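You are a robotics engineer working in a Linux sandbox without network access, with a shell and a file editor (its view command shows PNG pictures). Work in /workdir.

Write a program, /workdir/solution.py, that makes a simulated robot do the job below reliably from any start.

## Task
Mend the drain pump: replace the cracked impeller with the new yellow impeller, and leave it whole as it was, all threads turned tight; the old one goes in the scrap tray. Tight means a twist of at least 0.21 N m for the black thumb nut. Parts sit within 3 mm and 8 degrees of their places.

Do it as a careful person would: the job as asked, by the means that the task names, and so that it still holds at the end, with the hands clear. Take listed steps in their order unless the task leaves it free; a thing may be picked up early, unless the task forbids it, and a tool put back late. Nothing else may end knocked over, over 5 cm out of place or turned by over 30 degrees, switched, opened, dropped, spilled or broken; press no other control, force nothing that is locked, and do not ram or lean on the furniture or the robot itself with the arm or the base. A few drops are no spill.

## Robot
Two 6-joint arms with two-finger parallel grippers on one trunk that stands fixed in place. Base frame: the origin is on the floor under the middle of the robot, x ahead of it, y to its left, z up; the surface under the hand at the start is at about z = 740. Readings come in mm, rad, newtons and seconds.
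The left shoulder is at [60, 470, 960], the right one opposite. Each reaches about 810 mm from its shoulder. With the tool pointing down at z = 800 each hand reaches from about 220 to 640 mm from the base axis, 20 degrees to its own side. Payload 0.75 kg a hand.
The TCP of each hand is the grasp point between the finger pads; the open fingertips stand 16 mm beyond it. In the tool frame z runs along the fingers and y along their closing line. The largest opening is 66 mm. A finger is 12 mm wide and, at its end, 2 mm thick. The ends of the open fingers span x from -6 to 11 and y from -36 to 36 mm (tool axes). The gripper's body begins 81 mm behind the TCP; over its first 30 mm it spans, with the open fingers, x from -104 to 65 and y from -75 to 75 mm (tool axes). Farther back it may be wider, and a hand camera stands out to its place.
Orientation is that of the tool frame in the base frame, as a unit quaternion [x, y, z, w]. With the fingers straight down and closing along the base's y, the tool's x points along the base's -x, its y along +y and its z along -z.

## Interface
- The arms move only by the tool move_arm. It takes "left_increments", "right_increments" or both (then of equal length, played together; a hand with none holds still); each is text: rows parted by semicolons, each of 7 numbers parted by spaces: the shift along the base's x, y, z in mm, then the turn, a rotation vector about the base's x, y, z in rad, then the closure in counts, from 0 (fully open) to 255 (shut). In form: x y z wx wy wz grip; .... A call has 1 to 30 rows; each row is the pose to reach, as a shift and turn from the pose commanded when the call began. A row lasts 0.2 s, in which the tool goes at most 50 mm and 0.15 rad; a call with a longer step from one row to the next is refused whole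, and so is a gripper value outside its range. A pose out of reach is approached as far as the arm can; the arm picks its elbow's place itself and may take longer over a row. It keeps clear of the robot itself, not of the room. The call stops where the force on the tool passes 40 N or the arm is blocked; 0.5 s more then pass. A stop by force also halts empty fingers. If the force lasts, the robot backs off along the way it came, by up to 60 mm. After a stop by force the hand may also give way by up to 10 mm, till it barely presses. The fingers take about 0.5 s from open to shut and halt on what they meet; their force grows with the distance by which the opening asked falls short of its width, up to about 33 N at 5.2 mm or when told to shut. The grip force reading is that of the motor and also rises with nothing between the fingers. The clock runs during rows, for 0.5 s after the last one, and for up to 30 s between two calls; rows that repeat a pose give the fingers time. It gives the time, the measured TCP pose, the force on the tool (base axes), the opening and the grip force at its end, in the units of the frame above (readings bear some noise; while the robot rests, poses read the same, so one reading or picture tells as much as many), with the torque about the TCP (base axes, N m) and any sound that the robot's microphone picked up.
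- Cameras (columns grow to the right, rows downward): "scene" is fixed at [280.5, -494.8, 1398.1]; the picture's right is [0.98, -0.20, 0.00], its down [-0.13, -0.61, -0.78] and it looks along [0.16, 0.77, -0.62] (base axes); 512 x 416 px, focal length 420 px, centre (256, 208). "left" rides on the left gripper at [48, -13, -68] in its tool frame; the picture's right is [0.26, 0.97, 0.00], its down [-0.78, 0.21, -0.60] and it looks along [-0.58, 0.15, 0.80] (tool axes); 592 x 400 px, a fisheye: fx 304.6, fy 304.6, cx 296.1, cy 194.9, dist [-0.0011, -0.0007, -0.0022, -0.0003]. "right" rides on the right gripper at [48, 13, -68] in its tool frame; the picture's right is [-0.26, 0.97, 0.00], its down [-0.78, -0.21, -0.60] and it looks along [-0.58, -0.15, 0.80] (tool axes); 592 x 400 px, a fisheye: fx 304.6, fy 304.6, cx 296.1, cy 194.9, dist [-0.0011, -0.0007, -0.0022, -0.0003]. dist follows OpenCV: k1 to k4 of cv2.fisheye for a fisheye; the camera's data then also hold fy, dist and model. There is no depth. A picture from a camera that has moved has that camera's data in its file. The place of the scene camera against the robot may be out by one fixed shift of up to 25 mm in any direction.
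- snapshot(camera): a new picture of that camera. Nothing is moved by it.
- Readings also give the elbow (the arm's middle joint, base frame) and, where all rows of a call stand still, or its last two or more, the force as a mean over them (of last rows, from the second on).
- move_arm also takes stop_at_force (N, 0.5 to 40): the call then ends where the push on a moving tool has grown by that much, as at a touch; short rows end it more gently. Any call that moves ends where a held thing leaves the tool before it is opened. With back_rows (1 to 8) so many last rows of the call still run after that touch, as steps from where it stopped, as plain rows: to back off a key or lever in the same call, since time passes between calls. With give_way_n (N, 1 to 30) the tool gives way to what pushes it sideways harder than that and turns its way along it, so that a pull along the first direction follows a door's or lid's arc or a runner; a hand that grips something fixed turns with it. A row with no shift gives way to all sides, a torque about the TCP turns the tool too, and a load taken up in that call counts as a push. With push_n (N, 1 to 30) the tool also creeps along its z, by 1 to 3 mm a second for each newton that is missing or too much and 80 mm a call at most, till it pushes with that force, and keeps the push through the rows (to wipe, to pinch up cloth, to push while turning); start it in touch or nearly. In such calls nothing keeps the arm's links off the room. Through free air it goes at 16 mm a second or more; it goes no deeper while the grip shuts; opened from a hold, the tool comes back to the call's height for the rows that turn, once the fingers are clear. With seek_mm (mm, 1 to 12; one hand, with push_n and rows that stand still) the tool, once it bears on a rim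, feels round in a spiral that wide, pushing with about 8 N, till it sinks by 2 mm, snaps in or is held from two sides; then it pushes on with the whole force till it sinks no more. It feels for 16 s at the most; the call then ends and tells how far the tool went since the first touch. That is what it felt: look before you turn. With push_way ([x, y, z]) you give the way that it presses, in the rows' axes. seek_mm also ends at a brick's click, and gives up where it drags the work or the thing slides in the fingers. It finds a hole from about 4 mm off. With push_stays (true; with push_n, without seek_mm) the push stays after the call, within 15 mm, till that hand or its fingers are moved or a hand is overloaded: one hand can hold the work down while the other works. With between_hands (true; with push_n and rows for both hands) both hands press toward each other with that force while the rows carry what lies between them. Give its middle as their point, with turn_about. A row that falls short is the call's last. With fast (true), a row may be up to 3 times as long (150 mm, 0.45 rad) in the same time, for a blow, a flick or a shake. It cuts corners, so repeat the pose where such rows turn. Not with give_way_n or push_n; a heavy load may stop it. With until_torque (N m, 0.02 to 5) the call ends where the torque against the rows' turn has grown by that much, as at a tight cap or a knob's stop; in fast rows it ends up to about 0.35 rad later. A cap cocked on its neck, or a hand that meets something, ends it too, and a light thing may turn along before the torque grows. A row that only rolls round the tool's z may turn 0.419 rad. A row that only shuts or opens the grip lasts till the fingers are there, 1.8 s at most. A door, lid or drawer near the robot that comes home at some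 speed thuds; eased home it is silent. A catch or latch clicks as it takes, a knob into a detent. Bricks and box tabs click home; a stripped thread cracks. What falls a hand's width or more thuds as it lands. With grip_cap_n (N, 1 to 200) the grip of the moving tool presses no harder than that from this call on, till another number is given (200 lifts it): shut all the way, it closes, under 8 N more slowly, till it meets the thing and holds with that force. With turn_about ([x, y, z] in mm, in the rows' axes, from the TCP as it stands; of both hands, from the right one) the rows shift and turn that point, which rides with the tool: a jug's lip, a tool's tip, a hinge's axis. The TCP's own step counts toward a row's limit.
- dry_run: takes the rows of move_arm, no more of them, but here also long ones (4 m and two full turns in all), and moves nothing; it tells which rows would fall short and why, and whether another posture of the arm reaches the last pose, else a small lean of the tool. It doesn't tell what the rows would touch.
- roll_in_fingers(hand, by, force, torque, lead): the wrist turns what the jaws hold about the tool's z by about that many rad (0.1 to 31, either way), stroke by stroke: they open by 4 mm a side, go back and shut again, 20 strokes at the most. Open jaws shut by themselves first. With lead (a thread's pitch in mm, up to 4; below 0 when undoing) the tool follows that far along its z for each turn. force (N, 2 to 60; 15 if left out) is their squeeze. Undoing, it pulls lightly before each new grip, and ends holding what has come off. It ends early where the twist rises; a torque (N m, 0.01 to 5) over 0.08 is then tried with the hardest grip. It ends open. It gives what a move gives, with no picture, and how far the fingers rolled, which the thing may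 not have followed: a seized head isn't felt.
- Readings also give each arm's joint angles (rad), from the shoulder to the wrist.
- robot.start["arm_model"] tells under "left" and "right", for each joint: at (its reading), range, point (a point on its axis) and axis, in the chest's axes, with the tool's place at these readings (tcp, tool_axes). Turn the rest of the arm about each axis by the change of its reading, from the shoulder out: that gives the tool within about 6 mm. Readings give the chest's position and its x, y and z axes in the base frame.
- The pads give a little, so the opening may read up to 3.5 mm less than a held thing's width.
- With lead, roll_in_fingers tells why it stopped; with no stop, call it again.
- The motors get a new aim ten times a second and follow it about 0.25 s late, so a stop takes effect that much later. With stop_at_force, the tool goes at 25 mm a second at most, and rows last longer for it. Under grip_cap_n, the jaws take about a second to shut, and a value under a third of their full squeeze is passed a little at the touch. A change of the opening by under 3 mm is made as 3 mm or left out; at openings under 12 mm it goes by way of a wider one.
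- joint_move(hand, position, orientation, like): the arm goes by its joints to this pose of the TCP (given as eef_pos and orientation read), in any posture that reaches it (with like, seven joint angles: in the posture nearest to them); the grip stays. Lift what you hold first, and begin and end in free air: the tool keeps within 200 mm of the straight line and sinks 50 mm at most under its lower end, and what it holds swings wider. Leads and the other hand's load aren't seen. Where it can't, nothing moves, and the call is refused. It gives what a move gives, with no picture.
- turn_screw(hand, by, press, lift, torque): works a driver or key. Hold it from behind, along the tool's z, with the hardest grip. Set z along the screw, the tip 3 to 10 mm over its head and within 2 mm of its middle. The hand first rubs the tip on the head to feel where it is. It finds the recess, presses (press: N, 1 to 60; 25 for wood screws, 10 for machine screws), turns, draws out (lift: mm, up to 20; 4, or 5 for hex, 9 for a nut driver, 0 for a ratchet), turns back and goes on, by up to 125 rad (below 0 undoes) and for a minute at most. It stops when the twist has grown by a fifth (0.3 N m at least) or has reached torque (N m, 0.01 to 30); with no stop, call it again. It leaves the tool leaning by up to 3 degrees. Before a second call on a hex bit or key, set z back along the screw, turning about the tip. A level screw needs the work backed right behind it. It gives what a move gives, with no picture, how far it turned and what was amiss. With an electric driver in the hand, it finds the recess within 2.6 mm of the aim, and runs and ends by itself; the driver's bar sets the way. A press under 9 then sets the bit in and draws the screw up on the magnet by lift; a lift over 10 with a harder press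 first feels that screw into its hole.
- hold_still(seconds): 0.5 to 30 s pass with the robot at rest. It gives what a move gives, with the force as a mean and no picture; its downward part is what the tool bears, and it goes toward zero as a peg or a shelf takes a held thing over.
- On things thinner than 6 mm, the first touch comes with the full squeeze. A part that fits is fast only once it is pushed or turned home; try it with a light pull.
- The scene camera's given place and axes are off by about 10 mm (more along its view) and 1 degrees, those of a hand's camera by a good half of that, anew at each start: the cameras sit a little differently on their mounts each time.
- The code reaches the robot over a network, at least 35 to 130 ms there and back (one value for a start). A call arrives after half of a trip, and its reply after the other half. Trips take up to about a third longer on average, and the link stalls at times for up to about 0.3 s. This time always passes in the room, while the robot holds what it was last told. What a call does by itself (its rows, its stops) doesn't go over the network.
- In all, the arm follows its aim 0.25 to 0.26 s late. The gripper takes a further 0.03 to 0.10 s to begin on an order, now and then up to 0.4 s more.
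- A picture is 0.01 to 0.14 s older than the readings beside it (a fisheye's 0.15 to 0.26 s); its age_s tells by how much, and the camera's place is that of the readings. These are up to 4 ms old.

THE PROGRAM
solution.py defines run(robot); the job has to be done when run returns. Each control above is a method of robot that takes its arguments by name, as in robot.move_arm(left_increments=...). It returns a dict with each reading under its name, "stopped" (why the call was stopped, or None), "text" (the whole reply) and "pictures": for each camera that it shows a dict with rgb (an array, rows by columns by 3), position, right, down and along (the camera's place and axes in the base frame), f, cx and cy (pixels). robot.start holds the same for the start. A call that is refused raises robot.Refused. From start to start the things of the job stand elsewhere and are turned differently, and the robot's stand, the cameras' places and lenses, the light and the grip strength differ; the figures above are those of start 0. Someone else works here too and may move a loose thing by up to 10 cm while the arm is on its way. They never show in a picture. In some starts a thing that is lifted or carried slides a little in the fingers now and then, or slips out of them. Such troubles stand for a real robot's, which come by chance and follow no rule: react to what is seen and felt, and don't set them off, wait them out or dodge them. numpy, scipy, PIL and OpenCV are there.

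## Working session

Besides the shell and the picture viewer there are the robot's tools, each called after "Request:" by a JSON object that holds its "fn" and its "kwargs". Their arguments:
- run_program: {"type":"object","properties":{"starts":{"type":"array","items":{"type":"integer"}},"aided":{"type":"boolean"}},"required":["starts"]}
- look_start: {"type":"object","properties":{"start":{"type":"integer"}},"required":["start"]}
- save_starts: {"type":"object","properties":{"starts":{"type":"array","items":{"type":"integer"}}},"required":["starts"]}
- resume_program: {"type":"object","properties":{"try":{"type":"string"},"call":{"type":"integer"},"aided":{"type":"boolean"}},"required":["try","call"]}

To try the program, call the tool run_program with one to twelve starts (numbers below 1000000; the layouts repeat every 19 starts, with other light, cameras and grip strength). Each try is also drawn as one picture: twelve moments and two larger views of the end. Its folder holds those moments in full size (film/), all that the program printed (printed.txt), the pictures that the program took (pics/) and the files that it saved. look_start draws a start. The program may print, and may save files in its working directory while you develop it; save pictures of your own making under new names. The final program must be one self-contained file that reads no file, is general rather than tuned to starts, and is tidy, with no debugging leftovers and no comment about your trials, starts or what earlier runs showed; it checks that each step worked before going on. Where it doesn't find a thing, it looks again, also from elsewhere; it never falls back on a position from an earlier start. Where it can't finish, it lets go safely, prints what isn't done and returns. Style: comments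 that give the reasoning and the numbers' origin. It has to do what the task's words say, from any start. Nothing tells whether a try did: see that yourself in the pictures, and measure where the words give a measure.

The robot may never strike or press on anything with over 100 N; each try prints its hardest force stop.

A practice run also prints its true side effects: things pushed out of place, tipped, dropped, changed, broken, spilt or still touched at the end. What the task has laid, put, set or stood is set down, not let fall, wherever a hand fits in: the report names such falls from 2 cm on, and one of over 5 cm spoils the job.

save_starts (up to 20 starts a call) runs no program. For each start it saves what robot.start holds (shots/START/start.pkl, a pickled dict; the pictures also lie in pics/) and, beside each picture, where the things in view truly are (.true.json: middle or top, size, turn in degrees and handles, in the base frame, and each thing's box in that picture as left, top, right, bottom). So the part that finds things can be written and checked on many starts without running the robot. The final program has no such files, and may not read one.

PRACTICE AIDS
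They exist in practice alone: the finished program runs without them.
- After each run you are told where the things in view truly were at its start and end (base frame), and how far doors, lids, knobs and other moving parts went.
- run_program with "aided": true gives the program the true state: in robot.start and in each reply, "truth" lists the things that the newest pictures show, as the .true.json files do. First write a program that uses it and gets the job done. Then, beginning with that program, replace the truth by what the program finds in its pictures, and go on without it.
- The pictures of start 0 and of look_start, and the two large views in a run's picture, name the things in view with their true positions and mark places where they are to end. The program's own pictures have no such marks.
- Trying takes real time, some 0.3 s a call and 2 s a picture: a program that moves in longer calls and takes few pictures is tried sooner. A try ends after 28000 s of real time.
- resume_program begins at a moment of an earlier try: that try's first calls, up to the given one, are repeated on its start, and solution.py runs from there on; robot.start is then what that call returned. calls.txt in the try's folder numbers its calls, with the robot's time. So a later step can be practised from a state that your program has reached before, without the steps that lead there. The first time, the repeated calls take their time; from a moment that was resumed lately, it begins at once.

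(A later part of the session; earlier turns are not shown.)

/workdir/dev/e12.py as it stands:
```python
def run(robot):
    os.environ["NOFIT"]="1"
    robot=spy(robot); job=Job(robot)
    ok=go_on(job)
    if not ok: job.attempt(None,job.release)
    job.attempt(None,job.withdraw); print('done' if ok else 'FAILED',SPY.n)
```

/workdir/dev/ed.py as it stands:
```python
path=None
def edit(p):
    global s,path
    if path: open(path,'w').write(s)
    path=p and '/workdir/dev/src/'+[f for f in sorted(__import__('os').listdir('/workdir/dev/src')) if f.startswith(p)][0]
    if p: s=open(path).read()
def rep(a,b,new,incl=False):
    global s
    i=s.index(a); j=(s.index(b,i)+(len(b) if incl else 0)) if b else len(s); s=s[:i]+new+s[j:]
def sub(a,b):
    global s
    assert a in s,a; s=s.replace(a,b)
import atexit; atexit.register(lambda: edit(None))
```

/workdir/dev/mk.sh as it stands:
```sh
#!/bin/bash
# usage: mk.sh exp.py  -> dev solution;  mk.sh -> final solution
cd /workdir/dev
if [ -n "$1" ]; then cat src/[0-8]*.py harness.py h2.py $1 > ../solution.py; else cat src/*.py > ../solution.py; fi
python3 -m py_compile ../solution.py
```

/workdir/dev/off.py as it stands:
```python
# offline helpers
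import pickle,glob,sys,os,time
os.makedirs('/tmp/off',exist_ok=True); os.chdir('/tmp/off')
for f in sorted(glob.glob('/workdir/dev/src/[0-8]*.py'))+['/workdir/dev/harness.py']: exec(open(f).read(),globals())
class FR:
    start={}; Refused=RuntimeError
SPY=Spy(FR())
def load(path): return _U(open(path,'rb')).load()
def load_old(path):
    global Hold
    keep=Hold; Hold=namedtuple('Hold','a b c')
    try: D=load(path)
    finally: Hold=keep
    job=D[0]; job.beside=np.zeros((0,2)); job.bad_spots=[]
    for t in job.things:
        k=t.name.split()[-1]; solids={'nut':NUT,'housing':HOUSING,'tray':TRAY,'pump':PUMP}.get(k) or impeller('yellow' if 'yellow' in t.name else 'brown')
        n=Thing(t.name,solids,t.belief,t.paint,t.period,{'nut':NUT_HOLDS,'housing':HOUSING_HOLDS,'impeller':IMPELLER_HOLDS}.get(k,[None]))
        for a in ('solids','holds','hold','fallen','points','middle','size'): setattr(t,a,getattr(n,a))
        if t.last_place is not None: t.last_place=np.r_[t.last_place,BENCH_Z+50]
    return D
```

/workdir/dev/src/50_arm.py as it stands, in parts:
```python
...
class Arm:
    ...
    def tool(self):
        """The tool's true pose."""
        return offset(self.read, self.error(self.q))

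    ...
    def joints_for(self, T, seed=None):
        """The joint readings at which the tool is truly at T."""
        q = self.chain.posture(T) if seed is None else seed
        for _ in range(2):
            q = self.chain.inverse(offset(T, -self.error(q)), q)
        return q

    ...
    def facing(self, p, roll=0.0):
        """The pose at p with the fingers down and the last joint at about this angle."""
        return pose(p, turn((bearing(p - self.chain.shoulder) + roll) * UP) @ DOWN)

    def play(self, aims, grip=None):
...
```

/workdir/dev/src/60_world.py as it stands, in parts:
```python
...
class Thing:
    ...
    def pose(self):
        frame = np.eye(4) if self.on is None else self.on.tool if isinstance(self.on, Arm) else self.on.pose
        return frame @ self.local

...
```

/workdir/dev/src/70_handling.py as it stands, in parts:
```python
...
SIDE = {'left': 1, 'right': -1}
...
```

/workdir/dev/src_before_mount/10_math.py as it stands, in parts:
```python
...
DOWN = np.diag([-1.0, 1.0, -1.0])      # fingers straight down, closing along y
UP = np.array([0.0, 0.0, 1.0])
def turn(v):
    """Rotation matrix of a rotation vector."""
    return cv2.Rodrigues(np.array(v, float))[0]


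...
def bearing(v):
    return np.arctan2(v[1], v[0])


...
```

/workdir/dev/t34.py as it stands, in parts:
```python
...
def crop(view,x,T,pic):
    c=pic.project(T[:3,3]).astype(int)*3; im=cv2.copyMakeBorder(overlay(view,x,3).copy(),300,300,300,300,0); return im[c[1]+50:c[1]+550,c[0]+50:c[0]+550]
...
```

Request:
{"fn": "run_program", "kwargs": {"starts": [74,75,76,77,78,79,80,81,82,83,84,85]}}

```text
start 74: the program ran to its end; ended at 881 s after 589 calls; force stops 0; side effects: none; picture: runs/059_start74/film.png
truly, at the start (base frame, mm): yellow impeller middle [545.0, 416.0, 754.0], turned -45.0 degrees; pump housing middle [556.0, 250.0, 846.0], turned -90.0 degrees; black thumb nut middle [528.0, 304.0, 856.0], turned -90.0 degrees; black thumb nut middle [528.0, 196.0, 856.0], turned -90.0 degrees; drain scrap top [416.0, -51.0, 744.0], turned -79.0 degrees; scrap tray middle [416.0, -51.0, 755.0], turned -79.0 degrees
truly, at the end (base frame, mm): pump housing middle [556.0, 250.0, 846.0], turned -90.0 degrees; black thumb nut middle [528.0, 196.0, 856.0], turned 177.0 degrees; cracked impeller middle [417.0, -48.0, 758.0], turned -99.0 degrees; drain scrap top [416.0, -51.0, 744.0], turned -79.0 degrees; scrap tray middle [416.0, -51.0, 755.0], turned -79.0 degrees
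done 589

start 75: the program ran to its end; ended at 878 s after 620 calls; force stops 0; side effects: none; picture: runs/059_start75/film.png
truly, at the start (base frame, mm): yellow impeller middle [396.0, 127.0, 754.0], turned 163.0 degrees; pump housing middle [556.0, 150.0, 846.0], turned -90.0 degrees; black thumb nut middle [528.0, 204.0, 856.0], turned -90.0 degrees; black thumb nut middle [528.0, 96.0, 856.0], turned -90.0 degrees; cracked impeller middle [540.0, 150.0, 836.0], turned -90.0 degrees; drain scrap top [526.0, -148.0, 744.0], turned -130.0 degrees; scrap tray middle [526.0, -148.0, 755.0], turned -130.0 degrees
truly, at the end (base frame, mm): yellow impeller middle [540.0, 150.0, 836.0], turned -90.0 degrees; pump housing middle [556.0, 150.0, 846.0], turned -90.0 degrees; black thumb nut middle [528.0, 204.0, 856.0], turned -167.0 degrees; black thumb nut middle [528.0, 96.0, 856.0], turned 171.0 degrees; cracked impeller middle [528.0, -147.0, 758.0], turned -122.0 degrees; drain scrap top [526.0, -148.0, 744.0], turned -130.0 degrees; scrap tray middle [526.0, -148.0, 755.0], turned -130.0 degrees
done 620

start 76: the program ran to its end; ended at 816 s after 578 calls; force stops 0; side effects: none; picture: runs/059_start76/film.png
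truly, at the start (base frame, mm): yellow impeller middle [388.0, 189.0, 754.0], turned 108.0 degrees; pump housing middle [556.0, 250.0, 846.0], turned -90.0 degrees; black thumb nut middle [528.0, 304.0, 856.0], turned -90.0 degrees; black thumb nut middle [528.0, 196.0, 856.0], turned -90.0 degrees; drain scrap top [448.0, -67.0, 744.0], turned -57.0 degrees; scrap tray middle [448.0, -67.0, 755.0], turned -57.0 degrees; pump leaflet middle [726.0, 97.0, 873.0], turned -88.0 degrees
truly, at the end (base frame, mm): pump housing middle [557.0, 250.0, 846.0], turned -90.0 degrees; black thumb nut middle [528.0, 304.0, 856.0], turned 155.0 degrees; black thumb nut middle [528.0, 196.0, 856.0], turned 174.0 degrees; cracked impeller middle [447.0, -69.0, 758.0], turned -150.0 degrees; drain scrap top [448.0, -67.0, 744.0], turned -57.0 degrees; scrap tray middle [448.0, -67.0, 755.0], turned -57.0 degrees
done 578

start 77: the program ran to its end; ended at 886 s after 614 calls; force stops 1, the hardest at 41 N; side effects: none; picture: runs/059_start77/film.png
truly, at the start (base frame, mm): yellow impeller middle [352.0, 189.0, 754.0], turned -167.0 degrees; pump housing middle [556.0, 200.0, 846.0], turned -90.0 degrees; black thumb nut middle [528.0, 254.0, 856.0], turned -90.0 degrees; black thumb nut middle [528.0, 146.0, 856.0], turned -90.0 degrees; drain scrap top [470.0, -30.0, 744.0], turned -167.0 degrees; scrap tray middle [470.0, -30.0, 755.0], turned -167.0 degrees
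truly, at the end (base frame, mm): pump housing middle [556.0, 200.0, 846.0], turned -90.0 degrees; black thumb nut middle [528.0, 254.0, 856.0], turned 170.0 degrees; black thumb nut middle [528.0, 146.0, 856.0], turned 173.0 degrees; cracked impeller middle [473.0, -28.0, 758.0], turned -122.0 degrees; drain scrap top [470.0, -30.0, 744.0], turned -167.0 degrees; scrap tray middle [470.0, -30.0, 755.0], turned -167.0 degrees
done 614

start 78: the program ran to its end; ended at 880 s after 616 calls; force stops 0; side effects: none; picture: runs/059_start78/film.png
truly, at the start (base frame, mm): yellow impeller middle [619.0, 124.0, 754.0], turned -129.0 degrees; pump housing middle [506.0, 200.0, 846.0], turned -90.0 degrees; black thumb nut middle [478.0, 254.0, 856.0], turned -90.0 degrees; black thumb nut middle [478.0, 146.0, 856.0], turned -90.0 degrees; cracked impeller middle [490.0, 200.0, 836.0], turned -90.0 degrees; drain scrap top [460.0, -163.0, 744.0], turned -117.0 degrees; scrap tray middle [460.0, -163.0, 755.0], turned -117.0 degrees
truly, at the end (base frame, mm): pump housing middle [506.0, 200.0, 846.0], turned -90.0 degrees; black thumb nut middle [478.0, 254.0, 856.0], turned 179.0 degrees; black thumb nut middle [478.0, 146.0, 856.0], turned 172.0 degrees; cracked impeller middle [460.0, -164.0, 758.0], turned -174.0 degrees; drain scrap top [460.0, -163.0, 744.0], turned -117.0 degrees; scrap tray middle [460.0, -163.0, 755.0], turned -117.0 degrees
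done 616

start 79: the program ran to its end; ended at 841 s after 596 calls; force stops 0; side effects: none; picture: runs/059_start79/film.png
truly, at the start (base frame, mm): yellow impeller middle [355.0, 121.0, 754.0], turned 161.0 degrees; pump housing middle [506.0, 150.0, 846.0], turned -90.0 degrees; black thumb nut middle [478.0, 204.0, 856.0], turned -90.0 degrees; black thumb nut middle [478.0, 96.0, 856.0], turned -90.0 degrees; drain scrap top [402.0, -120.0, 744.0], turned 48.0 degrees; scrap tray middle [402.0, -120.0, 755.0], turned 48.0 degrees
truly, at the end (base frame, mm): pump housing middle [507.0, 150.0, 846.0], turned -90.0 degrees; black thumb nut middle [478.0, 96.0, 856.0], turned 170.0 degrees; cracked impeller middle [405.0, -121.0, 758.0], turned -121.0 degrees; drain scrap top [402.0, -120.0, 744.0], turned 48.0 degrees; scrap tray middle [402.0, -120.0, 755.0], turned 48.0 degrees
done 596

start 80: the program ran to its end; ended at 837 s after 579 calls; force stops 0; side effects: none; picture: runs/059_start80/film.png
truly, at the start (base frame, mm): yellow impeller middle [367.0, 51.0, 754.0], turned 63.0 degrees; pump housing middle [506.0, 200.0, 846.0], turned -90.0 degrees; black thumb nut middle [478.0, 254.0, 856.0], turned -90.0 degrees; black thumb nut middle [478.0, 146.0, 856.0], turned -90.0 degrees; drain scrap top [428.0, -159.0, 744.0], turned -90.0 degrees; scrap tray middle [428.0, -159.0, 755.0], turned -90.0 degrees
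truly, at the end (base frame, mm): pump housing middle [507.0, 200.0, 846.0], turned -90.0 degrees; black thumb nut middle [478.0, 254.0, 856.0], turned 159.0 degrees; black thumb nut middle [478.0, 146.0, 856.0], turned 140.0 degrees; cracked impeller middle [429.0, -158.0, 758.0], turned -140.0 degrees; drain scrap top [428.0, -159.0, 744.0], turned -90.0 degrees; scrap tray middle [428.0, -159.0, 755.0], turned -90.0 degrees
done 579

start 81: the program ran to its end; ended at 891 s after 587 calls; force stops 0; side effects: none; picture: runs/059_start81/film.png
truly, at the start (base frame, mm): yellow impeller middle [311.0, 147.0, 754.0], turned -126.0 degrees; pump housing middle [506.0, 150.0, 846.0], turned -90.0 degrees; black thumb nut middle [478.0, 204.0, 856.0], turned -90.0 degrees; black thumb nut middle [478.0, 96.0, 856.0], turned -90.0 degrees; drain scrap top [395.0, -93.0, 744.0], turned -87.0 degrees; scrap tray middle [395.0, -93.0, 755.0], turned -87.0 degrees
truly, at the end (base frame, mm): pump housing middle [506.0, 150.0, 846.0], turned -90.0 degrees; black thumb nut middle [478.0, 204.0, 856.0], turned 162.0 degrees; black thumb nut middle [478.0, 96.0, 856.0], turned 151.0 degrees; cracked impeller middle [396.0, -93.0, 758.0], turned -86.0 degrees; drain scrap top [395.0, -93.0, 744.0], turned -87.0 degrees; scrap tray middle [395.0, -93.0, 755.0], turned -87.0 degrees
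done 587

start 82: the program ran to its end; ended at 884 s after 580 calls; force stops 0; side effects: none; picture: runs/059_start82/film.png
truly, at the start (base frame, mm): yellow impeller middle [405.0, 190.0, 754.0], turned -60.0 degrees; pump housing middle [556.0, 200.0, 846.0], turned -90.0 degrees; black thumb nut middle [528.0, 254.0, 856.0], turned -90.0 degrees; black thumb nut middle [528.0, 146.0, 856.0], turned -90.0 degrees; cracked impeller middle [540.0, 200.0, 836.0], turned -90.0 degrees; drain scrap top [594.0, -168.0, 744.0], turned -88.0 degrees; scrap tray middle [594.0, -168.0, 755.0], turned -88.0 degrees
truly, at the end (base frame, mm): yellow impeller middle [540.0, 200.0, 836.0], turned 180.0 degrees; pump housing middle [556.0, 200.0, 846.0], turned -90.0 degrees; black thumb nut middle [528.0, 254.0, 856.0], turned 174.0 degrees; black thumb nut middle [528.0, 146.0, 856.0], turned 140.0 degrees; cracked impeller middle [596.0, -165.0, 758.0], turned 163.0 degrees; drain scrap top [595.0, -167.0, 744.0], turned -88.0 degrees; scrap tray middle [595.0, -167.0, 755.0], turned -88.0 degrees
done 580

start 83: the program ran to its end; ended at 1173 s after 772 calls; force stops 0; side effects: none; picture: runs/059_start83/film.png
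truly, at the start (base frame, mm): yellow impeller middle [557.0, -29.0, 754.0], turned 6.0 degrees; pump housing middle [506.0, 200.0, 846.0], turned -90.0 degrees; black thumb nut middle [478.0, 254.0, 856.0], turned -90.0 degrees; black thumb nut middle [478.0, 146.0, 856.0], turned -90.0 degrees; drain scrap top [433.0, -166.0, 744.0], turned -87.0 degrees; scrap tray middle [433.0, -166.0, 755.0], turned -87.0 degrees
truly, at the end (base frame, mm): pump housing middle [506.0, 200.0, 846.0], turned -90.0 degrees; black thumb nut middle [478.0, 254.0, 856.0], turned 169.0 degrees; black thumb nut middle [478.0, 146.0, 856.0], turned 176.0 degrees; cracked impeller middle [436.0, -165.0, 758.0], turned -141.0 degrees; drain scrap top [433.0, -166.0, 744.0], turned -87.0 degrees; scrap tray middle [433.0, -166.0, 755.0], turned -87.0 degrees
Trouble: the views of the yellow impeller do not agree
Trouble: the views of the yellow impeller do not agree
Trouble: the views of the yellow impeller do not agree
Trouble: the views of the yellow impeller do not agree
Trouble: the views of the yellow impeller do not agree
done 772

start 84: the program ran to its end; ended at 938 s after 668 calls; force stops 0; side effects: none; picture: runs/059_start84/film.png
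truly, at the start (base frame, mm): yellow impeller middle [292.0, 54.0, 754.0], turned 42.0 degrees; pump housing middle [506.0, 150.0, 846.0], turned -90.0 degrees; black thumb nut middle [478.0, 204.0, 856.0], turned -90.0 degrees; black thumb nut middle [478.0, 96.0, 856.0], turned -90.0 degrees; drain scrap top [494.0, -108.0, 744.0], turned -87.0 degrees; scrap tray middle [494.0, -108.0, 755.0], turned -87.0 degrees
truly, at the end (base frame, mm): pump housing middle [507.0, 150.0, 846.0], turned -90.0 degrees; black thumb nut middle [478.0, 204.0, 856.0], turned 82.0 degrees; black thumb nut middle [478.0, 96.0, 856.0], turned -106.0 degrees; cracked impeller middle [496.0, -106.0, 758.0], turned -140.0 degrees; drain scrap top [494.0, -108.0, 744.0], turned -87.0 degrees; scrap tray middle [494.0, -108.0, 755.0], turned -87.0 degrees
Trouble: the second nut has slid in the fingers
done 668

start 85: the program ran to its end; ended at 942 s after 659 calls; force stops 0; side effects: none; picture: runs/059_start85/film.png
truly, at the start (base frame, mm): yellow impeller middle [521.0, -39.0, 754.0], turned -153.0 degrees; pump housing middle [506.0, 150.0, 846.0], turned -90.0 degrees; black thumb nut middle [478.0, 204.0, 856.0], turned -90.0 degrees; black thumb nut middle [478.0, 96.0, 856.0], turned -90.0 degrees; drain scrap top [464.0, -204.0, 744.0], turned -64.0 degrees; scrap tray middle [464.0, -204.0, 755.0], turned -64.0 degrees; pump leaflet middle [751.0, 138.0, 873.0], turned -78.0 degrees
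truly, at the end (base frame, mm): pump housing middle [506.0, 150.0, 846.0], turned -90.0 degrees; black thumb nut middle [478.0, 204.0, 856.0], turned 175.0 degrees; black thumb nut middle [478.0, 96.0, 856.0], turned -38.0 degrees; cracked impeller middle [465.0, -204.0, 758.0], turned -148.0 degrees; drain scrap top [464.0, -204.0, 744.0], turned -64.0 degrees; scrap tray middle [464.0, -204.0, 755.0], turned -64.0 degrees
Trouble: the second nut has slid in the fingers
done 659
```

```bash
cd /workdir/runs/059_start83 && sed -n '/step 6/,/step 7/p' log.txt | grep "^[>!~]\|^  #" | grep -v "travel\|look .* ->  $" | cut -c1-150 | head -24; for s in 059_start84 059_start85 057_start73; do echo $s; grep -B42 "has slid" ../$s/log.txt | grep -v "lead\|pump" | cut -c1-175 | tail -24; done
```

```text
  #222 360.0 move_arm r  p[537.9, -32.9, 901.4] w38.4 g0.0 F[-11.1, -10.4, -1.1] T[-0.02, 0.06, -0.09]  
  #223 361.4 move_arm r  p[537.5, -33.3, 902.4] w65.5 g0.0 F[-6.9, -5.5, -1.2] T[0.05, -0.1, -0.06]  
> #225 (0) find right  yellow impeller -> True (array([556.3, -26.3, 740. ]), 6, [])
> #225 (0) refind right  yellow impeller -> True (array([556.3, -26.3, 740. ]), 6, [])
> plan left cost 7.1 hold 0 lean 37 inhand 37 [0.7 1.1 0.8 0.3 0.6 2.8] 0.2s
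> plan right cost 5.8 hold 0 lean 26 inhand 26 [0.6 1.1 0.7 0.3 0.9 2.5] 0.4s
  #226 369.4 move_arm r  p[293.9, -379.9, 977.4] w65.5 g0.0 F[5.0, 3.4, 0.9] T[-0.03, -0.06, -0.08]  
  #227 376.2 move_arm l  p[557.1, -18.6, 908.5] w38.0 g0.0 F[-2.0, 1.1, 1.7] T[-0.03, 0.07, 0.05]  
  #228 377.8 move_arm l  p[560.7, -15.2, 800.0] w38.0 g0.1 F[2.0, -1.8, 2.9] T[0.04, 0.13, 0.02]  
  #229 378.8 move_arm l  p[560.3, -14.7, 799.3] w33.8 g0.0 F[-6.1, 5.2, 0.3] T[-0.01, 0.02, -0.01]  
> #231 (0) find left  yellow impeller -> False []
> #231 (0) refind left  yellow impeller -> False []
  #232 387.3 move_arm l  p[517.8, -2.6, 901.7] w33.8 g0.0 F[-7.1, 7.5, -0.1] T[-0.06, 0.06, 0.04]  
  #233 388.3 move_arm l  p[517.8, -2.6, 901.7] w33.8 g0.0 F[-5.6, 5.1, 0.9] T[-0.05, 0.06, 0.06]  
  #234 389.3 move_arm l  p[518.3, -2.9, 907.4] w66.0 g0.1 F[-6.9, 7.0, -1.5] T[-0.06, 0.03, 0.08]  
> #236 (0) find left  yellow impeller -> True (array([495.5, -56.6, 740. ]), 5, [])
> #236 (0) refind left  yellow impeller -> True (array([495.5, -56.6, 740. ]), 5, [])
> plan left cost 6.7 hold 0 lean 29 inhand 29 [ 0.8  1.1  0.7  0.1  0.8 -0.2] 0.2s
> plan right cost 3.1 hold 0 lean 6 inhand 6 [ 0.7  1.1  0.6  0.1  1.3 -0.9] 0.3s
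  #237 396.5 move_arm l  p[318.6, 441.8, 979.6] w66.0 g0.1 F[4.8, -0.8, 1.4] T[0.04, -0.1, 0.03]  
  #238 402.2 move_arm r  p[496.0, -61.7, 804.3] w65.5 g0.0 F[-10.8, -9.7, 1.8] T[0.05, 0.01, -0.05]  
  #239 403.1 move_arm r  p[496.4, -61.8, 803.6] w33.6 g0.0 F[1.5, 2.1, 0.2] T[0.03, -0.03, -0.09]  
> #241 (0) refind right  yellow impeller -> True (array([495.7, -59.6, 740. ]), 5, [])
> plan left cost 7.0 hold 0 lean 32 inhand 32 [ 0.8  1.1  0.8  0.1  0.7 -0.2] 0.2s
059_start84
> #461 (7) grip left second nut  ->  
  #462 678.0 move_arm l  p[335.2, 208.3, 788.4] w26.2 g33.2 F[0.0, -0.7, -5.0] T[-0.04, -0.07, 0.1]  
    fit/0464_167 share 0.83 n 55 surprise 1.8
    meas second nut change [-1.06  0.09  0.14] [-0.09  0.55  0.2 ] at [327.74 214.35 764.5 ] [  0.43   0.76 -16.84] in hand [-0.85  0.03 23.62] [  0.13   0.39 -30.24]
    fit/0464_168 share 0.94 n 60 surprise 1.6
> #464 (2) look left ->  ('second nut', 'local', array([-0.9,  0. , 23.6]), array([  0.,   0., -30.]), 'rel', array([-141. ,  121.4,  -83.5]), [])
> #464 (17) pick second nut ->  
  #465 686.4 move_arm l  p[475.8, 86.0, 918.5] w26.0 g33.2 F[-9.2, 9.3, -2.0] T[-0.07, -0.08, -0.06]  
  #466 687.1 move_arm l  p[476.0, 85.9, 918.3] w26.0 g33.2 F[-10.9, 9.4, -2.3] T[-0.03, -0.07, -0.04]  
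> #466 (2) travel left  ->  
    fit/0468_169 share 0.62 n 40 surprise 2.3
    fit/0468_170 share 0.62 n 40 surprise 2.3
    meas second nut FAILED
    meas second nut FAILED
    fit/0468_171 share 0.88 n 56 surprise 1.2
    meas second nut change [-0.33  0.12  3.41] [0.07 0.32 2.62] at [470.02  91.93 890.44] [ -0.7    0.89 148.13] in hand [-1.18  0.15 27.02] [  0.11   0.72 -27.63]
    fit/0468_172 share 0.89 n 203 surprise 1.6
> #468 (2) look left ->  ('second nut', 'local', array([-1.2,  0.2, 27. ]), array([  0.,   1., -28.]), 'rel', array([ 0.3, -2.3, 42.5]), [])
  #469 690.5 move_arm l  p[476.6, 88.4, 897.6] w26.0 g33.1 F[0.4, -1.8, 2.4] T[0.08, -0.02, -0.09]  
    fit/0471_173 share 0.82 n 54 surprise 0.4
    meas second nut change [ 0.04 -0.04  0.07] [-0.01  0.17  0.12] at [469.8   95.09 869.13] [ -0.26   0.82 150.79] in hand [-1.14  0.11 27.1 ] [  0.07   0.88 -27.51]
    fit/0471_174 share 0.88 n 211 surprise 1.6
> #471 (2) look left ->  ('second nut', 'local', array([-1.1,  0.1, 27.1]), array([  0.,   1., -28.]), 'rel', array([ 0.7,  0.8, 21.1]), [])
! #471 692s in put_on second nut 6.0 12.0 2.9: the second nut has slid in the fingers
059_start85
> #472 (2) look left ->  ('second nut', 'local', array([ 0.1,  0. , 24.2]), array([ -1.,   1., -45.]), 'rel', array([-139. ,  116.6,  -86.1]), [])
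> #472 (16) pick second nut ->  
  #473 707.8 move_arm l  p[476.3, 96.7, 911.4] w25.8 g33.0 F[-9.7, 9.0, -2.0] T[-0.12, 0.02, -0.1]  
  #474 708.5 move_arm l  p[476.3, 96.7, 911.4] w25.8 g32.6 F[-8.7, 8.1, -1.2] T[-0.03, 0.02, -0.05]  
> #474 (2) travel left  ->  
    fit/0476_215 share 0.06 n 3 surprise 0.1
    fit/0476_216 share 0.06 n 3 surprise 0.1
    meas second nut FAILED
    meas second nut FAILED
    fit/0476_217 share 0.55 n 28 surprise 1.4
    fit/0476_218 share 0.66 n 37 surprise 2.1
    meas second nut FAILED
    meas second nut FAILED
    fit/0476_219 share 0.60 n 33 surprise 1.4
    fit/0476_220 share 0.98 n 54 surprise 2.1
    meas second nut change [ 2.38 -0.16  4.39] [1.11 9.75 4.23] at [475.5   91.79 883.33] [ -9.96   9.73 161.07] in hand [ 2.43 -0.13 28.6 ] [ -3.31  10.16 -40.6 ]
    fit/0476_221 share 0.97 n 229 surprise 2.0
> #476 (2) look left ->  ('second nut', 'local', array([ 2.4, -0.1, 28.6]), array([ -3.,  10., -41.]), 'rel', array([-0.6, -1.8, 35.8]), [])
  #477 712.3 move_arm l  p[476.0, 95.5, 894.9] w25.8 g32.9 F[-11.2, 11.1, -1.1] T[-0.08, -0.01, -0.1]  
    fit/0479_222 share 0.98 n 56 surprise 0.4
    meas second nut change [ 0.11 -0.02 -0.02] [-0.04  0.03  0.44] at [474.26  93.   866.43] [ -5.02   3.04 165.7 ] in hand [ 2.53 -0.15 28.58] [ -3.39  10.15 -40.17]
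    fit/0479_223 share 0.88 n 206 surprise 1.1
> #479 (2) look left ->  ('second nut', 'local', array([ 2.5, -0.2, 28.6]), array([ -3.,  10., -40.]), 'rel', array([-2.6, -0.6, 19. ]), [])
! #479 713s in put_on second nut 6.0 12.0 2.9: the second nut has slid in the fingers
057_start73
> #439 (2) look left ->  ('second nut', 'local', array([-0.5, -0. , 23.4]), array([ -0.,  -0., -29.]), 'rel', array([-140. ,   62.9,  -81.4]), [])
> #439 (14) pick second nut ->  
  #440 659.6 move_arm l  p[480.9, 143.5, 911.9] w25.9 g33.2 F[-9.1, 5.7, -0.6] T[-0.08, -0.06, -0.03]  
  #441 660.6 move_arm l  p[481.1, 143.6, 912.2] w25.9 g33.3 F[-8.4, 7.1, -2.4] T[-0.11, -0.06, -0.09]  
> #441 (2) travel left  ->  
    fit/0443_179 share 0.09 n 7 surprise 0.6
    fit/0443_180 share 0.09 n 7 surprise 0.6
    meas second nut FAILED
    meas second nut FAILED
    fit/0443_181 share 0.58 n 43 surprise 1.5
    fit/0443_182 share 0.73 n 57 surprise 2.1
    meas second nut FAILED
    meas second nut FAILED
    fit/0443_183 share 0.68 n 52 surprise 1.9
    fit/0443_184 share 0.95 n 70 surprise 2.1
    meas second nut change [ 2.39 -0.36  4.83] [ 1.96  9.55 -0.08] at [483.98 143.59 884.81] [-12.61   6.45 154.03] in hand [ 1.93 -0.4  28.26] [ -0.54   9.78 -28.84]
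    fit/0443_185 share 0.89 n 186 surprise 2.0
> #443 (2) look left ->  ('second nut', 'local', array([ 1.9, -0.4, 28.3]), array([ -1.,  10., -29.]), 'rel', array([ 5. , -2.4, 37.4]), [])
  #444 663.8 move_arm l  p[480.9, 142.7, 893.7] w25.9 g33.2 F[-8.8, 7.9, -1.3] T[-0.01, -0.02, -0.08]  
    fit/0446_186 share 0.92 n 66 surprise 0.4
    meas second nut change [ 0.13  0.01 -0.09] [-0.08  0.38 -0.04] at [481.04 145.28 866.95] [ -1.01   0.55 154.66] in hand [ 2.05 -0.39 28.17] [ -0.71  10.13 -28.89]
    fit/0446_187 share 0.88 n 193 surprise 1.1
> #446 (2) look left ->  ('second nut', 'local', array([ 2.1, -0.4, 28.2]), array([ -1.,  10., -29.]), 'rel', array([ 1.4, -0.8, 19.7]), [])
! #446 665s in put_on second nut 6.0 12.0 2.9: the second nut has slid in the fingers
```

```bash
cd /workdir/runs/059_start83 && sed -n '/^> #241 (0) refind/,/step 7/p' log.txt | grep "^[>!~]\|^  #" | grep -v "travel\|look .* ->  $\|plan left" | cut -c1-130 | head -14; sed -n '/^> #241 (0) refind/,/step 7/p' log.txt | grep "lead" | head -6
```

```text
> #241 (0) refind right  yellow impeller -> True (array([495.7, -59.6, 740. ]), 5, [])
> plan right cost 3.4 hold 0 lean 3 inhand 3 [ 0.8  1.1  0.6 -0.   1.3  0.4] 0.3s
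  #242 408.5 move_arm r  p[497.3, -66.0, 803.2] w33.6 g0.1 F[1.2, 0.5, 1.6] T[-0.04, 0.02, 0.11]  
  #243 409.4 move_arm r  p[498.3, -65.4, 802.4] w33.6 g0.0 F[-7.4, -6.7, -0.2] T[0.13, -0.04, 0.09]  
> #245 (0) refind right  yellow impeller -> True (array([495. , -59.4, 740.1]), 5, [])
> plan right cost 3.3 hold 0 lean 3 inhand 3 [ 0.7  1.1  0.6  0.1  1.4 -0.6] 0.4s
  #246 414.3 move_arm r  p[498.1, -65.1, 805.1] w33.6 g0.0 F[0.6, 1.3, 2.8] T[0.01, 0.11, -0.12]  
  #247 415.2 move_arm r  p[497.9, -65.2, 805.0] w33.6 g0.0 F[-9.1, -7.1, 0.5] T[0.06, 0.02, -0.01]  
> #249 (0) refind right  yellow impeller -> True (array([495.6, -59.5, 740.1]), 5, [])
> plan right cost 3.4 hold 0 lean 3 inhand 3 [ 0.8  1.1  0.6 -0.   1.3  0.4] 0.2s
  #250 420.1 move_arm r  p[496.9, -64.6, 803.7] w33.6 g0.0 F[1.4, 0.9, 1.4] T[0.02, 0.1, 0.07]  
  #251 421.1 move_arm r  p[496.3, -64.7, 801.6] w33.6 g0.1 F[-7.1, -5.9, 0.5] T[-0.02, 0.05, 0.03]  
> #253 (0) refind right  yellow impeller -> True (array([495. , -59.3, 740.2]), 5, [])
> plan right cost 3.4 hold 0 lean 3 inhand 3 [ 0.7  1.1  0.7  0.   1.3 -0.4] 0.3s
      lead [0.  3.5 5.5] dq [ 4. -8. -2.  0. -4.  6.]
      lead [ 4.3  5.  17.1] dq [  1. -23. -10.   1.  -3.   2.]
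      lead [3.2 0.7 6.6] dq [ -3.  -4. -15.   2.   6.  -6.]
      lead [ 5.1  4.2 16.5] dq [ -1. -19. -16.   1.   0.  -6.]
      lead [0.6 3.8 7.2] dq [ 4. -8. -8. -0.  1.  7.]
      lead [ 5.1  5.3 18.7] dq [  1. -25. -12.  -0.  -4.   3.]
```

```bash
cd /workdir/dev && cat > t48.py <<'E'
exec(open('/workdir/dev/off.py').read())
n,job=load('/workdir/runs/059_start83/ck_6.pkl')
for a in job.arms: print(a.side,a.chain.axes[5],a.chain.tool[:3,2],[a.joints_for(a.facing(np.array([400,SIDE[a.side]*200,850.]),r))[5].round(2) for r in (-1,0,1)])
E
python3 t48.py; grep -n "q\[5\]\|aim\[5\]" src/[67]*.py
```

```text
left [ 0.02 -0.01  1.  ] [-0.02  0.01 -1.  ] [np.float64(-1.02), np.float64(-0.02), np.float64(0.98)]
right [-0.01 -0.02 -1.  ] [-0.01 -0.02 -1.  ] [np.float64(1.0), np.float64(0.01), np.float64(-0.99)]
src/70_handling.py:176:                rolling = 0.4 * abs(roll) + inertia * abs(roll - arm.q[5])
src/70_handling.py:269:        for roll in np.r_[np.clip(arm.q[5], -2.8, 2.8), np.arange(-2.8, 2.9, 0.4)]:
src/70_handling.py:273:                cost = 6 * (tilt - lean) + 0.3 * abs(roll - arm.q[5])
```

```bash
cd /workdir/dev && cat > /tmp/e.py <<'E'
exec(open('ed.py').read())
edit('50')
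sub('''        """The pose at p with the fingers down and the last joint at about this angle."""
        return pose(p, turn((bearing(p - self.chain.shoulder) + roll) * UP) @ DOWN)
''','''        """The pose at p with the fingers down, rolled anticlockwise by this angle from the last joint's middle."""
        return pose(p, turn((bearing(p - self.chain.shoulder) + roll) * UP) @ DOWN)

    @property
    def rolled(self):
        """The present roll in that sense, which is the left arm's; the right arm's joint counts the other way."""
        return -np.sign(self.chain.axes[5] @ self.chain.tool[:3, 2]) * self.q[5]
''')
edit('70')
sub("arm.q[5]","arm.rolled")
E
python3 /tmp/e.py; awk 'length>120{print FILENAME": "FNR}' src/*.py; ./mk.sh e12.py; cat slips2.py | head -50; grep -l slips e*.py
```

```text
# practice only: lets go of what is carried over the pump
_slip=dict(n=0,rng=None,on=False)
_pl2=Arm.play
def _p2(self,aims,grip=None):
    rng=_slip['rng']; thing=self.held
    if _slip['on'] and thing and grip is None and _slip['n']<2 and np.linalg.norm(thing.xy-JOB.pump.pose[:2,3])<100 and JOB.height(thing)>JOB.top(thing)-2 and rng.random()<0.3:
        k=rng.integers(min(len(aims),7))
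        if k: _pl2(self,aims[:k])
        _slip['n']+=1; _slip['on']=False
        log('> SLIP',thing.name,(thing.place-JOB.pump.pose[:3,3]).round())
        self.held=None
        try:
            _pl2(self,aims[k:k+3],counts(min(OPEN,self.width+4))); _pl2(self,[self.aim],255); k+=3
        finally: self.held=thing
        self.check_grip()
        if k<len(aims): _pl2(self,aims[k:])
        return
    _pl2(self,aims,grip)
Arm.play=_p2
def run(robot):
    global JOB
    robot=spy(robot); JOB=job=Job(robot); _slip['rng']=rng=np.random.default_rng(int(abs(robot.start['left_eef_pos'][0]*10+robot.start['left_force'][0]*1000)))
    ok=True; which=rng.choice(np.arange(2,10),3,replace=False)
    for k in range(10):
        _slip['on']=k in which; _slip['n']=0
        ok=ok and go_on(job,k,k)
    if not ok: job.attempt(None,job.release)
    job.attempt(None,job.withdraw); print('done' if ok else 'FAILED',SPY.n)
```

Request:
{"fn": "run_program", "kwargs": {"starts": [83,69,86,87,88,89,90,91,92,93,94,95]}}

```text
start 83: the program ran to its end; ended at 904 s after 619 calls; force stops 0; side effects: none; picture: runs/060_start83/film.png
truly, at the start (base frame, mm): yellow impeller middle [557.0, -29.0, 754.0], turned 6.0 degrees; pump housing middle [506.0, 200.0, 846.0], turned -90.0 degrees; black thumb nut middle [478.0, 254.0, 856.0], turned -90.0 degrees; black thumb nut middle [478.0, 146.0, 856.0], turned -90.0 degrees; drain scrap top [433.0, -166.0, 744.0], turned -87.0 degrees; scrap tray middle [433.0, -166.0, 755.0], turned -87.0 degrees
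truly, at the end (base frame, mm): pump housing middle [506.0, 199.0, 846.0], turned -90.0 degrees; black thumb nut middle [478.0, 254.0, 856.0], turned 167.0 degrees; black thumb nut middle [478.0, 146.0, 856.0], turned 166.0 degrees; cracked impeller middle [434.0, -167.0, 758.0], turned -142.0 degrees; drain scrap top [433.0, -166.0, 744.0], turned -87.0 degrees; scrap tray middle [433.0, -166.0, 755.0], turned -87.0 degrees
done 619

start 69: the program ran to its end; ended at 916 s after 642 calls; force stops 0; side effects: none; picture: runs/060_start69/film.png
truly, at the start (base frame, mm): yellow impeller middle [595.0, 147.0, 754.0], turned -94.0 degrees; pump housing middle [506.0, 150.0, 846.0], turned -90.0 degrees; black thumb nut middle [478.0, 204.0, 856.0], turned -90.0 degrees; black thumb nut middle [478.0, 96.0, 856.0], turned -90.0 degrees; drain scrap top [405.0, -119.0, 744.0], turned 36.0 degrees; scrap tray middle [405.0, -119.0, 755.0], turned 36.0 degrees
truly, at the end (base frame, mm): pump housing middle [506.0, 150.0, 846.0], turned -90.0 degrees; black thumb nut middle [478.0, 204.0, 856.0], turned 130.0 degrees; black thumb nut middle [478.0, 96.0, 856.0], turned 152.0 degrees; cracked impeller middle [398.0, -126.0, 758.0], turned -126.0 degrees; drain scrap top [405.0, -119.0, 744.0], turned 36.0 degrees; scrap tray middle [405.0, -119.0, 755.0], turned 36.0 degrees
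done 642

start 86: the program ran to its end; ended at 923 s after 613 calls; force stops 0; side effects: none; picture: runs/060_start86/film.png
truly, at the start (base frame, mm): yellow impeller middle [656.0, 159.0, 754.0], turned -164.0 degrees; pump housing middle [556.0, 200.0, 846.0], turned -90.0 degrees; black thumb nut middle [528.0, 254.0, 856.0], turned -90.0 degrees; black thumb nut middle [528.0, 146.0, 856.0], turned -90.0 degrees; drain scrap top [540.0, -131.0, 744.0], turned -105.0 degrees; scrap tray middle [540.0, -131.0, 755.0], turned -105.0 degrees
truly, at the end (base frame, mm): pump housing middle [556.0, 200.0, 846.0], turned -90.0 degrees; black thumb nut middle [528.0, 254.0, 856.0], turned 173.0 degrees; black thumb nut middle [528.0, 146.0, 856.0], turned 166.0 degrees; cracked impeller middle [541.0, -131.0, 758.0], turned -164.0 degrees; drain scrap top [540.0, -131.0, 744.0], turned -105.0 degrees; scrap tray middle [540.0, -131.0, 755.0], turned -105.0 degrees
done 613

start 87: the program ran to its end; ended at 791 s after 554 calls; force stops 0; side effects: none; picture: runs/060_start87/film.png
truly, at the start (base frame, mm): yellow impeller middle [406.0, 234.0, 754.0], turned -129.0 degrees; pump housing middle [556.0, 250.0, 846.0], turned -90.0 degrees; black thumb nut middle [528.0, 304.0, 856.0], turned -90.0 degrees; black thumb nut middle [528.0, 196.0, 856.0], turned -90.0 degrees; drain scrap top [445.0, 22.0, 744.0], turned -29.0 degrees; scrap tray middle [445.0, 22.0, 755.0], turned -29.0 degrees
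truly, at the end (base frame, mm): pump housing middle [557.0, 250.0, 846.0], turned -90.0 degrees; black thumb nut middle [528.0, 304.0, 856.0], turned 170.0 degrees; black thumb nut middle [528.0, 196.0, 856.0], turned 161.0 degrees; cracked impeller middle [450.0, 21.0, 758.0], turned -118.0 degrees; drain scrap top [445.0, 22.0, 744.0], turned -29.0 degrees
done 554

start 88: the program ran to its end; ended at 865 s after 595 calls; force stops 0; side effects: none; picture: runs/060_start88/film.png
truly, at the start (base frame, mm): yellow impeller middle [595.0, 147.0, 754.0], turned -94.0 degrees; pump housing middle [506.0, 150.0, 846.0], turned -90.0 degrees; black thumb nut middle [478.0, 204.0, 856.0], turned -90.0 degrees; black thumb nut middle [478.0, 96.0, 856.0], turned -90.0 degrees; drain scrap top [405.0, -119.0, 744.0], turned 36.0 degrees; scrap tray middle [405.0, -119.0, 755.0], turned 36.0 degrees
truly, at the end (base frame, mm): pump housing middle [507.0, 150.0, 846.0], turned -90.0 degrees; black thumb nut middle [478.0, 204.0, 856.0], turned 154.0 degrees; black thumb nut middle [478.0, 96.0, 856.0], turned 151.0 degrees; cracked impeller middle [407.0, -119.0, 758.0], turned -139.0 degrees; drain scrap top [405.0, -119.0, 744.0], turned 36.0 degrees; scrap tray middle [405.0, -119.0, 755.0], turned 36.0 degrees
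done 595

start 89: the program ran to its end; ended at 800 s after 546 calls; force stops 0; side effects: none; picture: runs/060_start89/film.png
truly, at the start (base frame, mm): yellow impeller middle [391.0, 279.0, 754.0], turned -39.0 degrees; pump housing middle [556.0, 250.0, 846.0], turned -90.0 degrees; black thumb nut middle [528.0, 304.0, 856.0], turned -90.0 degrees; black thumb nut middle [528.0, 196.0, 856.0], turned -90.0 degrees; drain scrap top [416.0, 13.0, 744.0], turned -159.0 degrees; scrap tray middle [416.0, 13.0, 755.0], turned -159.0 degrees
truly, at the end (base frame, mm): pump housing middle [557.0, 250.0, 846.0], turned -90.0 degrees; black thumb nut middle [528.0, 304.0, 856.0], turned 178.0 degrees; black thumb nut middle [528.0, 196.0, 856.0], turned 172.0 degrees; cracked impeller middle [421.0, 12.0, 758.0], turned -148.0 degrees; drain scrap top [416.0, 13.0, 744.0], turned -159.0 degrees
done 546

start 90: the program ran to its end; ended at 848 s after 594 calls; force stops 0; side effects: none; picture: runs/060_start90/film.png
truly, at the start (base frame, mm): yellow impeller middle [379.0, 22.0, 754.0], turned 25.0 degrees; pump housing middle [506.0, 150.0, 846.0], turned -90.0 degrees; black thumb nut middle [478.0, 204.0, 856.0], turned -90.0 degrees; black thumb nut middle [478.0, 96.0, 856.0], turned -90.0 degrees; drain scrap top [548.0, -97.0, 744.0], turned -37.0 degrees; scrap tray middle [548.0, -97.0, 755.0], turned -37.0 degrees
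truly, at the end (base frame, mm): pump housing middle [506.0, 150.0, 846.0], turned -90.0 degrees; black thumb nut middle [478.0, 204.0, 856.0], turned 168.0 degrees; black thumb nut middle [478.0, 96.0, 856.0], turned 150.0 degrees; cracked impeller middle [548.0, -98.0, 758.0], turned -147.0 degrees; drain scrap top [548.0, -96.0, 744.0], turned -37.0 degrees; scrap tray middle [548.0, -96.0, 755.0], turned -37.0 degrees
done 594

start 91: the program ran to its end; ended at 884 s after 596 calls; force stops 0; side effects: none; picture: runs/060_start91/film.png
truly, at the start (base frame, mm): yellow impeller middle [513.0, 7.0, 754.0], turned 0.0 degrees; pump housing middle [506.0, 150.0, 846.0], turned -90.0 degrees; black thumb nut middle [478.0, 204.0, 856.0], turned -90.0 degrees; black thumb nut middle [478.0, 96.0, 856.0], turned -90.0 degrees; drain scrap top [510.0, -177.0, 744.0], turned -93.0 degrees; scrap tray middle [510.0, -177.0, 755.0], turned -93.0 degrees
truly, at the end (base frame, mm): pump housing middle [506.0, 150.0, 846.0], turned -90.0 degrees; black thumb nut middle [478.0, 204.0, 856.0], turned -178.0 degrees; black thumb nut middle [478.0, 96.0, 856.0], turned 165.0 degrees; scrap tray middle [510.0, -177.0, 755.0], turned -93.0 degrees
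done 596

start 92: the program ran to its end; ended at 875 s after 589 calls; force stops 0; side effects: none; picture: runs/060_start92/film.png
truly, at the start (base frame, mm): yellow impeller middle [391.0, 81.0, 754.0], turned 105.0 degrees; pump housing middle [506.0, 200.0, 846.0], turned -90.0 degrees; black thumb nut middle [478.0, 254.0, 856.0], turned -90.0 degrees; black thumb nut middle [478.0, 146.0, 856.0], turned -90.0 degrees; drain scrap top [505.0, -127.0, 744.0], turned -56.0 degrees; scrap tray middle [505.0, -127.0, 755.0], turned -56.0 degrees
truly, at the end (base frame, mm): pump housing middle [507.0, 200.0, 846.0], turned -90.0 degrees; black thumb nut middle [478.0, 254.0, 856.0], turned 165.0 degrees; black thumb nut middle [478.0, 146.0, 856.0], turned 125.0 degrees; cracked impeller middle [506.0, -126.0, 758.0], turned -153.0 degrees; drain scrap top [505.0, -127.0, 744.0], turned -56.0 degrees; scrap tray middle [505.0, -127.0, 755.0], turned -56.0 degrees
done 589

start 93: the program ran to its end; ended at 849 s after 594 calls; force stops 0; side effects: none; picture: runs/060_start93/film.png
truly, at the start (base frame, mm): yellow impeller middle [545.0, 416.0, 754.0], turned -45.0 degrees; pump housing middle [556.0, 250.0, 846.0], turned -90.0 degrees; black thumb nut middle [528.0, 304.0, 856.0], turned -90.0 degrees; black thumb nut middle [528.0, 196.0, 856.0], turned -90.0 degrees; drain scrap top [416.0, -51.0, 744.0], turned -79.0 degrees; scrap tray middle [416.0, -51.0, 755.0], turned -79.0 degrees
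truly, at the end (base frame, mm): pump housing middle [556.0, 250.0, 846.0], turned -90.0 degrees; black thumb nut middle [528.0, 304.0, 856.0], turned 114.0 degrees; black thumb nut middle [528.0, 196.0, 856.0], turned 177.0 degrees; cracked impeller middle [418.0, -50.0, 758.0], turned -145.0 degrees; drain scrap top [416.0, -51.0, 744.0], turned -79.0 degrees; scrap tray middle [416.0, -51.0, 755.0], turned -79.0 degrees
done 594

start 94: the program ran to its end; ended at 977 s after 658 calls; force stops 0; side effects: none; picture: runs/060_start94/film.png
truly, at the start (base frame, mm): yellow impeller middle [396.0, 127.0, 754.0], turned 163.0 degrees; pump housing middle [556.0, 150.0, 846.0], turned -90.0 degrees; black thumb nut middle [528.0, 204.0, 856.0], turned -90.0 degrees; black thumb nut middle [528.0, 96.0, 856.0], turned -90.0 degrees; drain scrap top [526.0, -148.0, 744.0], turned -130.0 degrees; scrap tray middle [526.0, -148.0, 755.0], turned -130.0 degrees; pump leaflet middle [745.0, 84.0, 873.0], turned -85.0 degrees
truly, at the end (base frame, mm): pump housing middle [557.0, 150.0, 846.0], turned -90.0 degrees; black thumb nut middle [528.0, 204.0, 856.0], turned -176.0 degrees; black thumb nut middle [528.0, 96.0, 856.0], turned -176.0 degrees; cracked impeller middle [527.0, -150.0, 758.0], turned -144.0 degrees; drain scrap top [526.0, -148.0, 744.0], turned -130.0 degrees; scrap tray middle [526.0, -148.0, 755.0], turned -130.0 degrees
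done 658

start 95: the program ran to its end; ended at 873 s after 618 calls; force stops 0; side effects: none; picture: runs/060_start95/film.png
truly, at the start (base frame, mm): yellow impeller middle [388.0, 189.0, 754.0], turned 108.0 degrees; pump housing middle [556.0, 250.0, 846.0], turned -90.0 degrees; black thumb nut middle [528.0, 304.0, 856.0], turned -90.0 degrees; black thumb nut middle [528.0, 196.0, 856.0], turned -90.0 degrees; drain scrap top [448.0, -67.0, 744.0], turned -57.0 degrees; scrap tray middle [448.0, -67.0, 755.0], turned -57.0 degrees
truly, at the end (base frame, mm): pump housing middle [557.0, 250.0, 846.0], turned -90.0 degrees; black thumb nut middle [528.0, 304.0, 856.0], turned 168.0 degrees; black thumb nut middle [528.0, 196.0, 856.0], turned 174.0 degrees; cracked impeller middle [450.0, -64.0, 758.0], turned -143.0 degrees; drain scrap top [448.0, -67.0, 744.0], turned -57.0 degrees; scrap tray middle [448.0, -67.0, 755.0], turned -57.0 degrees
Trouble: the yellow impeller has slid in the fingers
done 618
```

```bash
cd /workdir/runs; python3 -c "
from PIL import Image
im=Image.open('060_start91/film.png'); print(im.size); w,h=im.size; im.crop((0,int(h*0.55),w,h)).save('/tmp/a.png')"; for s in 93 94; do sed -n '/step 8/,$p' 060_start$s/log.txt | grep "^  turn\|=== step" | awk '/step/{printf "\n%s: ",$3;next}{printf "%s:%s ",$2,$4}' | awk '{n=NF; printf "%s ",$1; for(i=(n>14?n-12:2);i<=n;i++) printf "%s ",$i; print ""}'; done
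```

```text
(1280, 1000)
 
8: 0.46:0.08 0.28:0.09 0.10:0.06 -0.08:0.10 -0.26:0.11 -0.44:0.10 -0.62:0.12 -0.80:0.11 -0.98:0.06 -1.16:0.08 -1.34:0.07 -1.52:0.14 -1.70:0.36 
9: 1.13:0.10 0.95:0.08 0.77:0.11 0.59:0.06 0.41:0.08 0.23:0.05 0.05:0.07 -0.13:0.07 -0.31:0.10 -0.49:0.10 -0.67:0.17 -0.72:0.19 -0.77:0.23 
10: 0.94:0.23 0.89:0.28 0.84:0.30 0.79:0.30 0.74:0.33 0.69:0.30 0.64:0.39 0.59:0.41 0.54:0.47 0.49:0.52 
11: 0.95:0.29 0.90:0.33 0.85:0.35 0.80:0.40 0.75:0.46 0.70:0.52 
12: 0.95:0.57 
13: 0.95:0.43 0.90:0.33 0.85:0.21 0.80:0.36 0.75:0.43 0.70:0.51 
 
8: 1.54:0.10 1.36:0.08 1.18:0.08 1.00:0.12 0.82:0.10 0.64:0.08 0.46:0.09 0.28:0.08 0.10:0.14 -0.08:0.10 -0.26:0.07 -0.44:0.16 -0.49:0.23 
9: 0.46:0.13 0.28:0.10 0.10:0.06 -0.08:0.12 -0.26:0.07 -0.44:0.10 -0.62:0.14 -0.80:0.09 -0.98:0.10 -1.16:0.17 -1.21:0.20 -1.26:0.22 -1.31:0.25 
10: 0.94:0.16 0.76:0.26 0.71:0.29 0.66:0.34 0.61:0.43 0.56:0.43 0.51:0.36 0.46:0.28 0.41:0.35 0.36:0.47 0.31:0.49 
11: 0.94:0.25 0.89:0.32 0.84:0.37 0.79:0.41 0.74:0.39 0.69:0.35 0.64:0.16 0.46:0.49 
12: 0.95:0.33 0.90:0.40 0.85:0.45 0.80:0.51 
13: 0.94:0.53 
```

View /tmp/a.png

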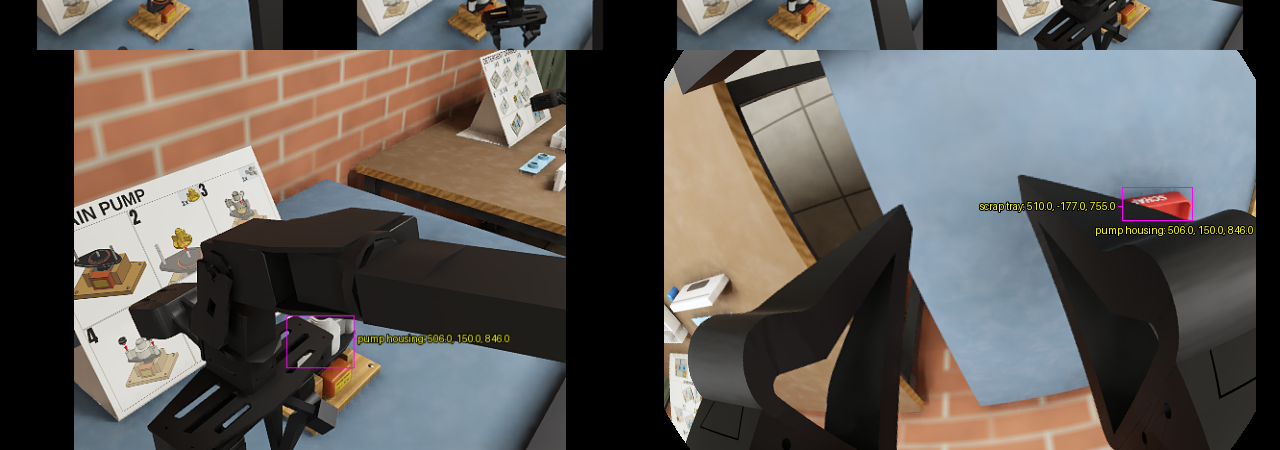

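```bash
cd /workdir/runs/060_start91; n=$(grep "checkpoint 6" log.txt | awk '{print $5}'); ls pics | grep right | tail -3; echo $n; python3 -c "
from PIL import Image; import glob
f=sorted(glob.glob('pics/*right*.png')+glob.glob('pics/*right*.jpg'))[-1]; g=sorted(glob.glob('pics/*left*.png')+glob.glob('pics/*left*.jpg'))[-1]
im=Image.new('RGB',(888,300)); im.paste(Image.open(f).resize((444,300)),(0,0)); im.paste(Image.open(g).resize((444,300)),(444,0)); im.save('/tmp/a.png')"
```

```text
253_right.png
264_right.json
264_right.png
228
```

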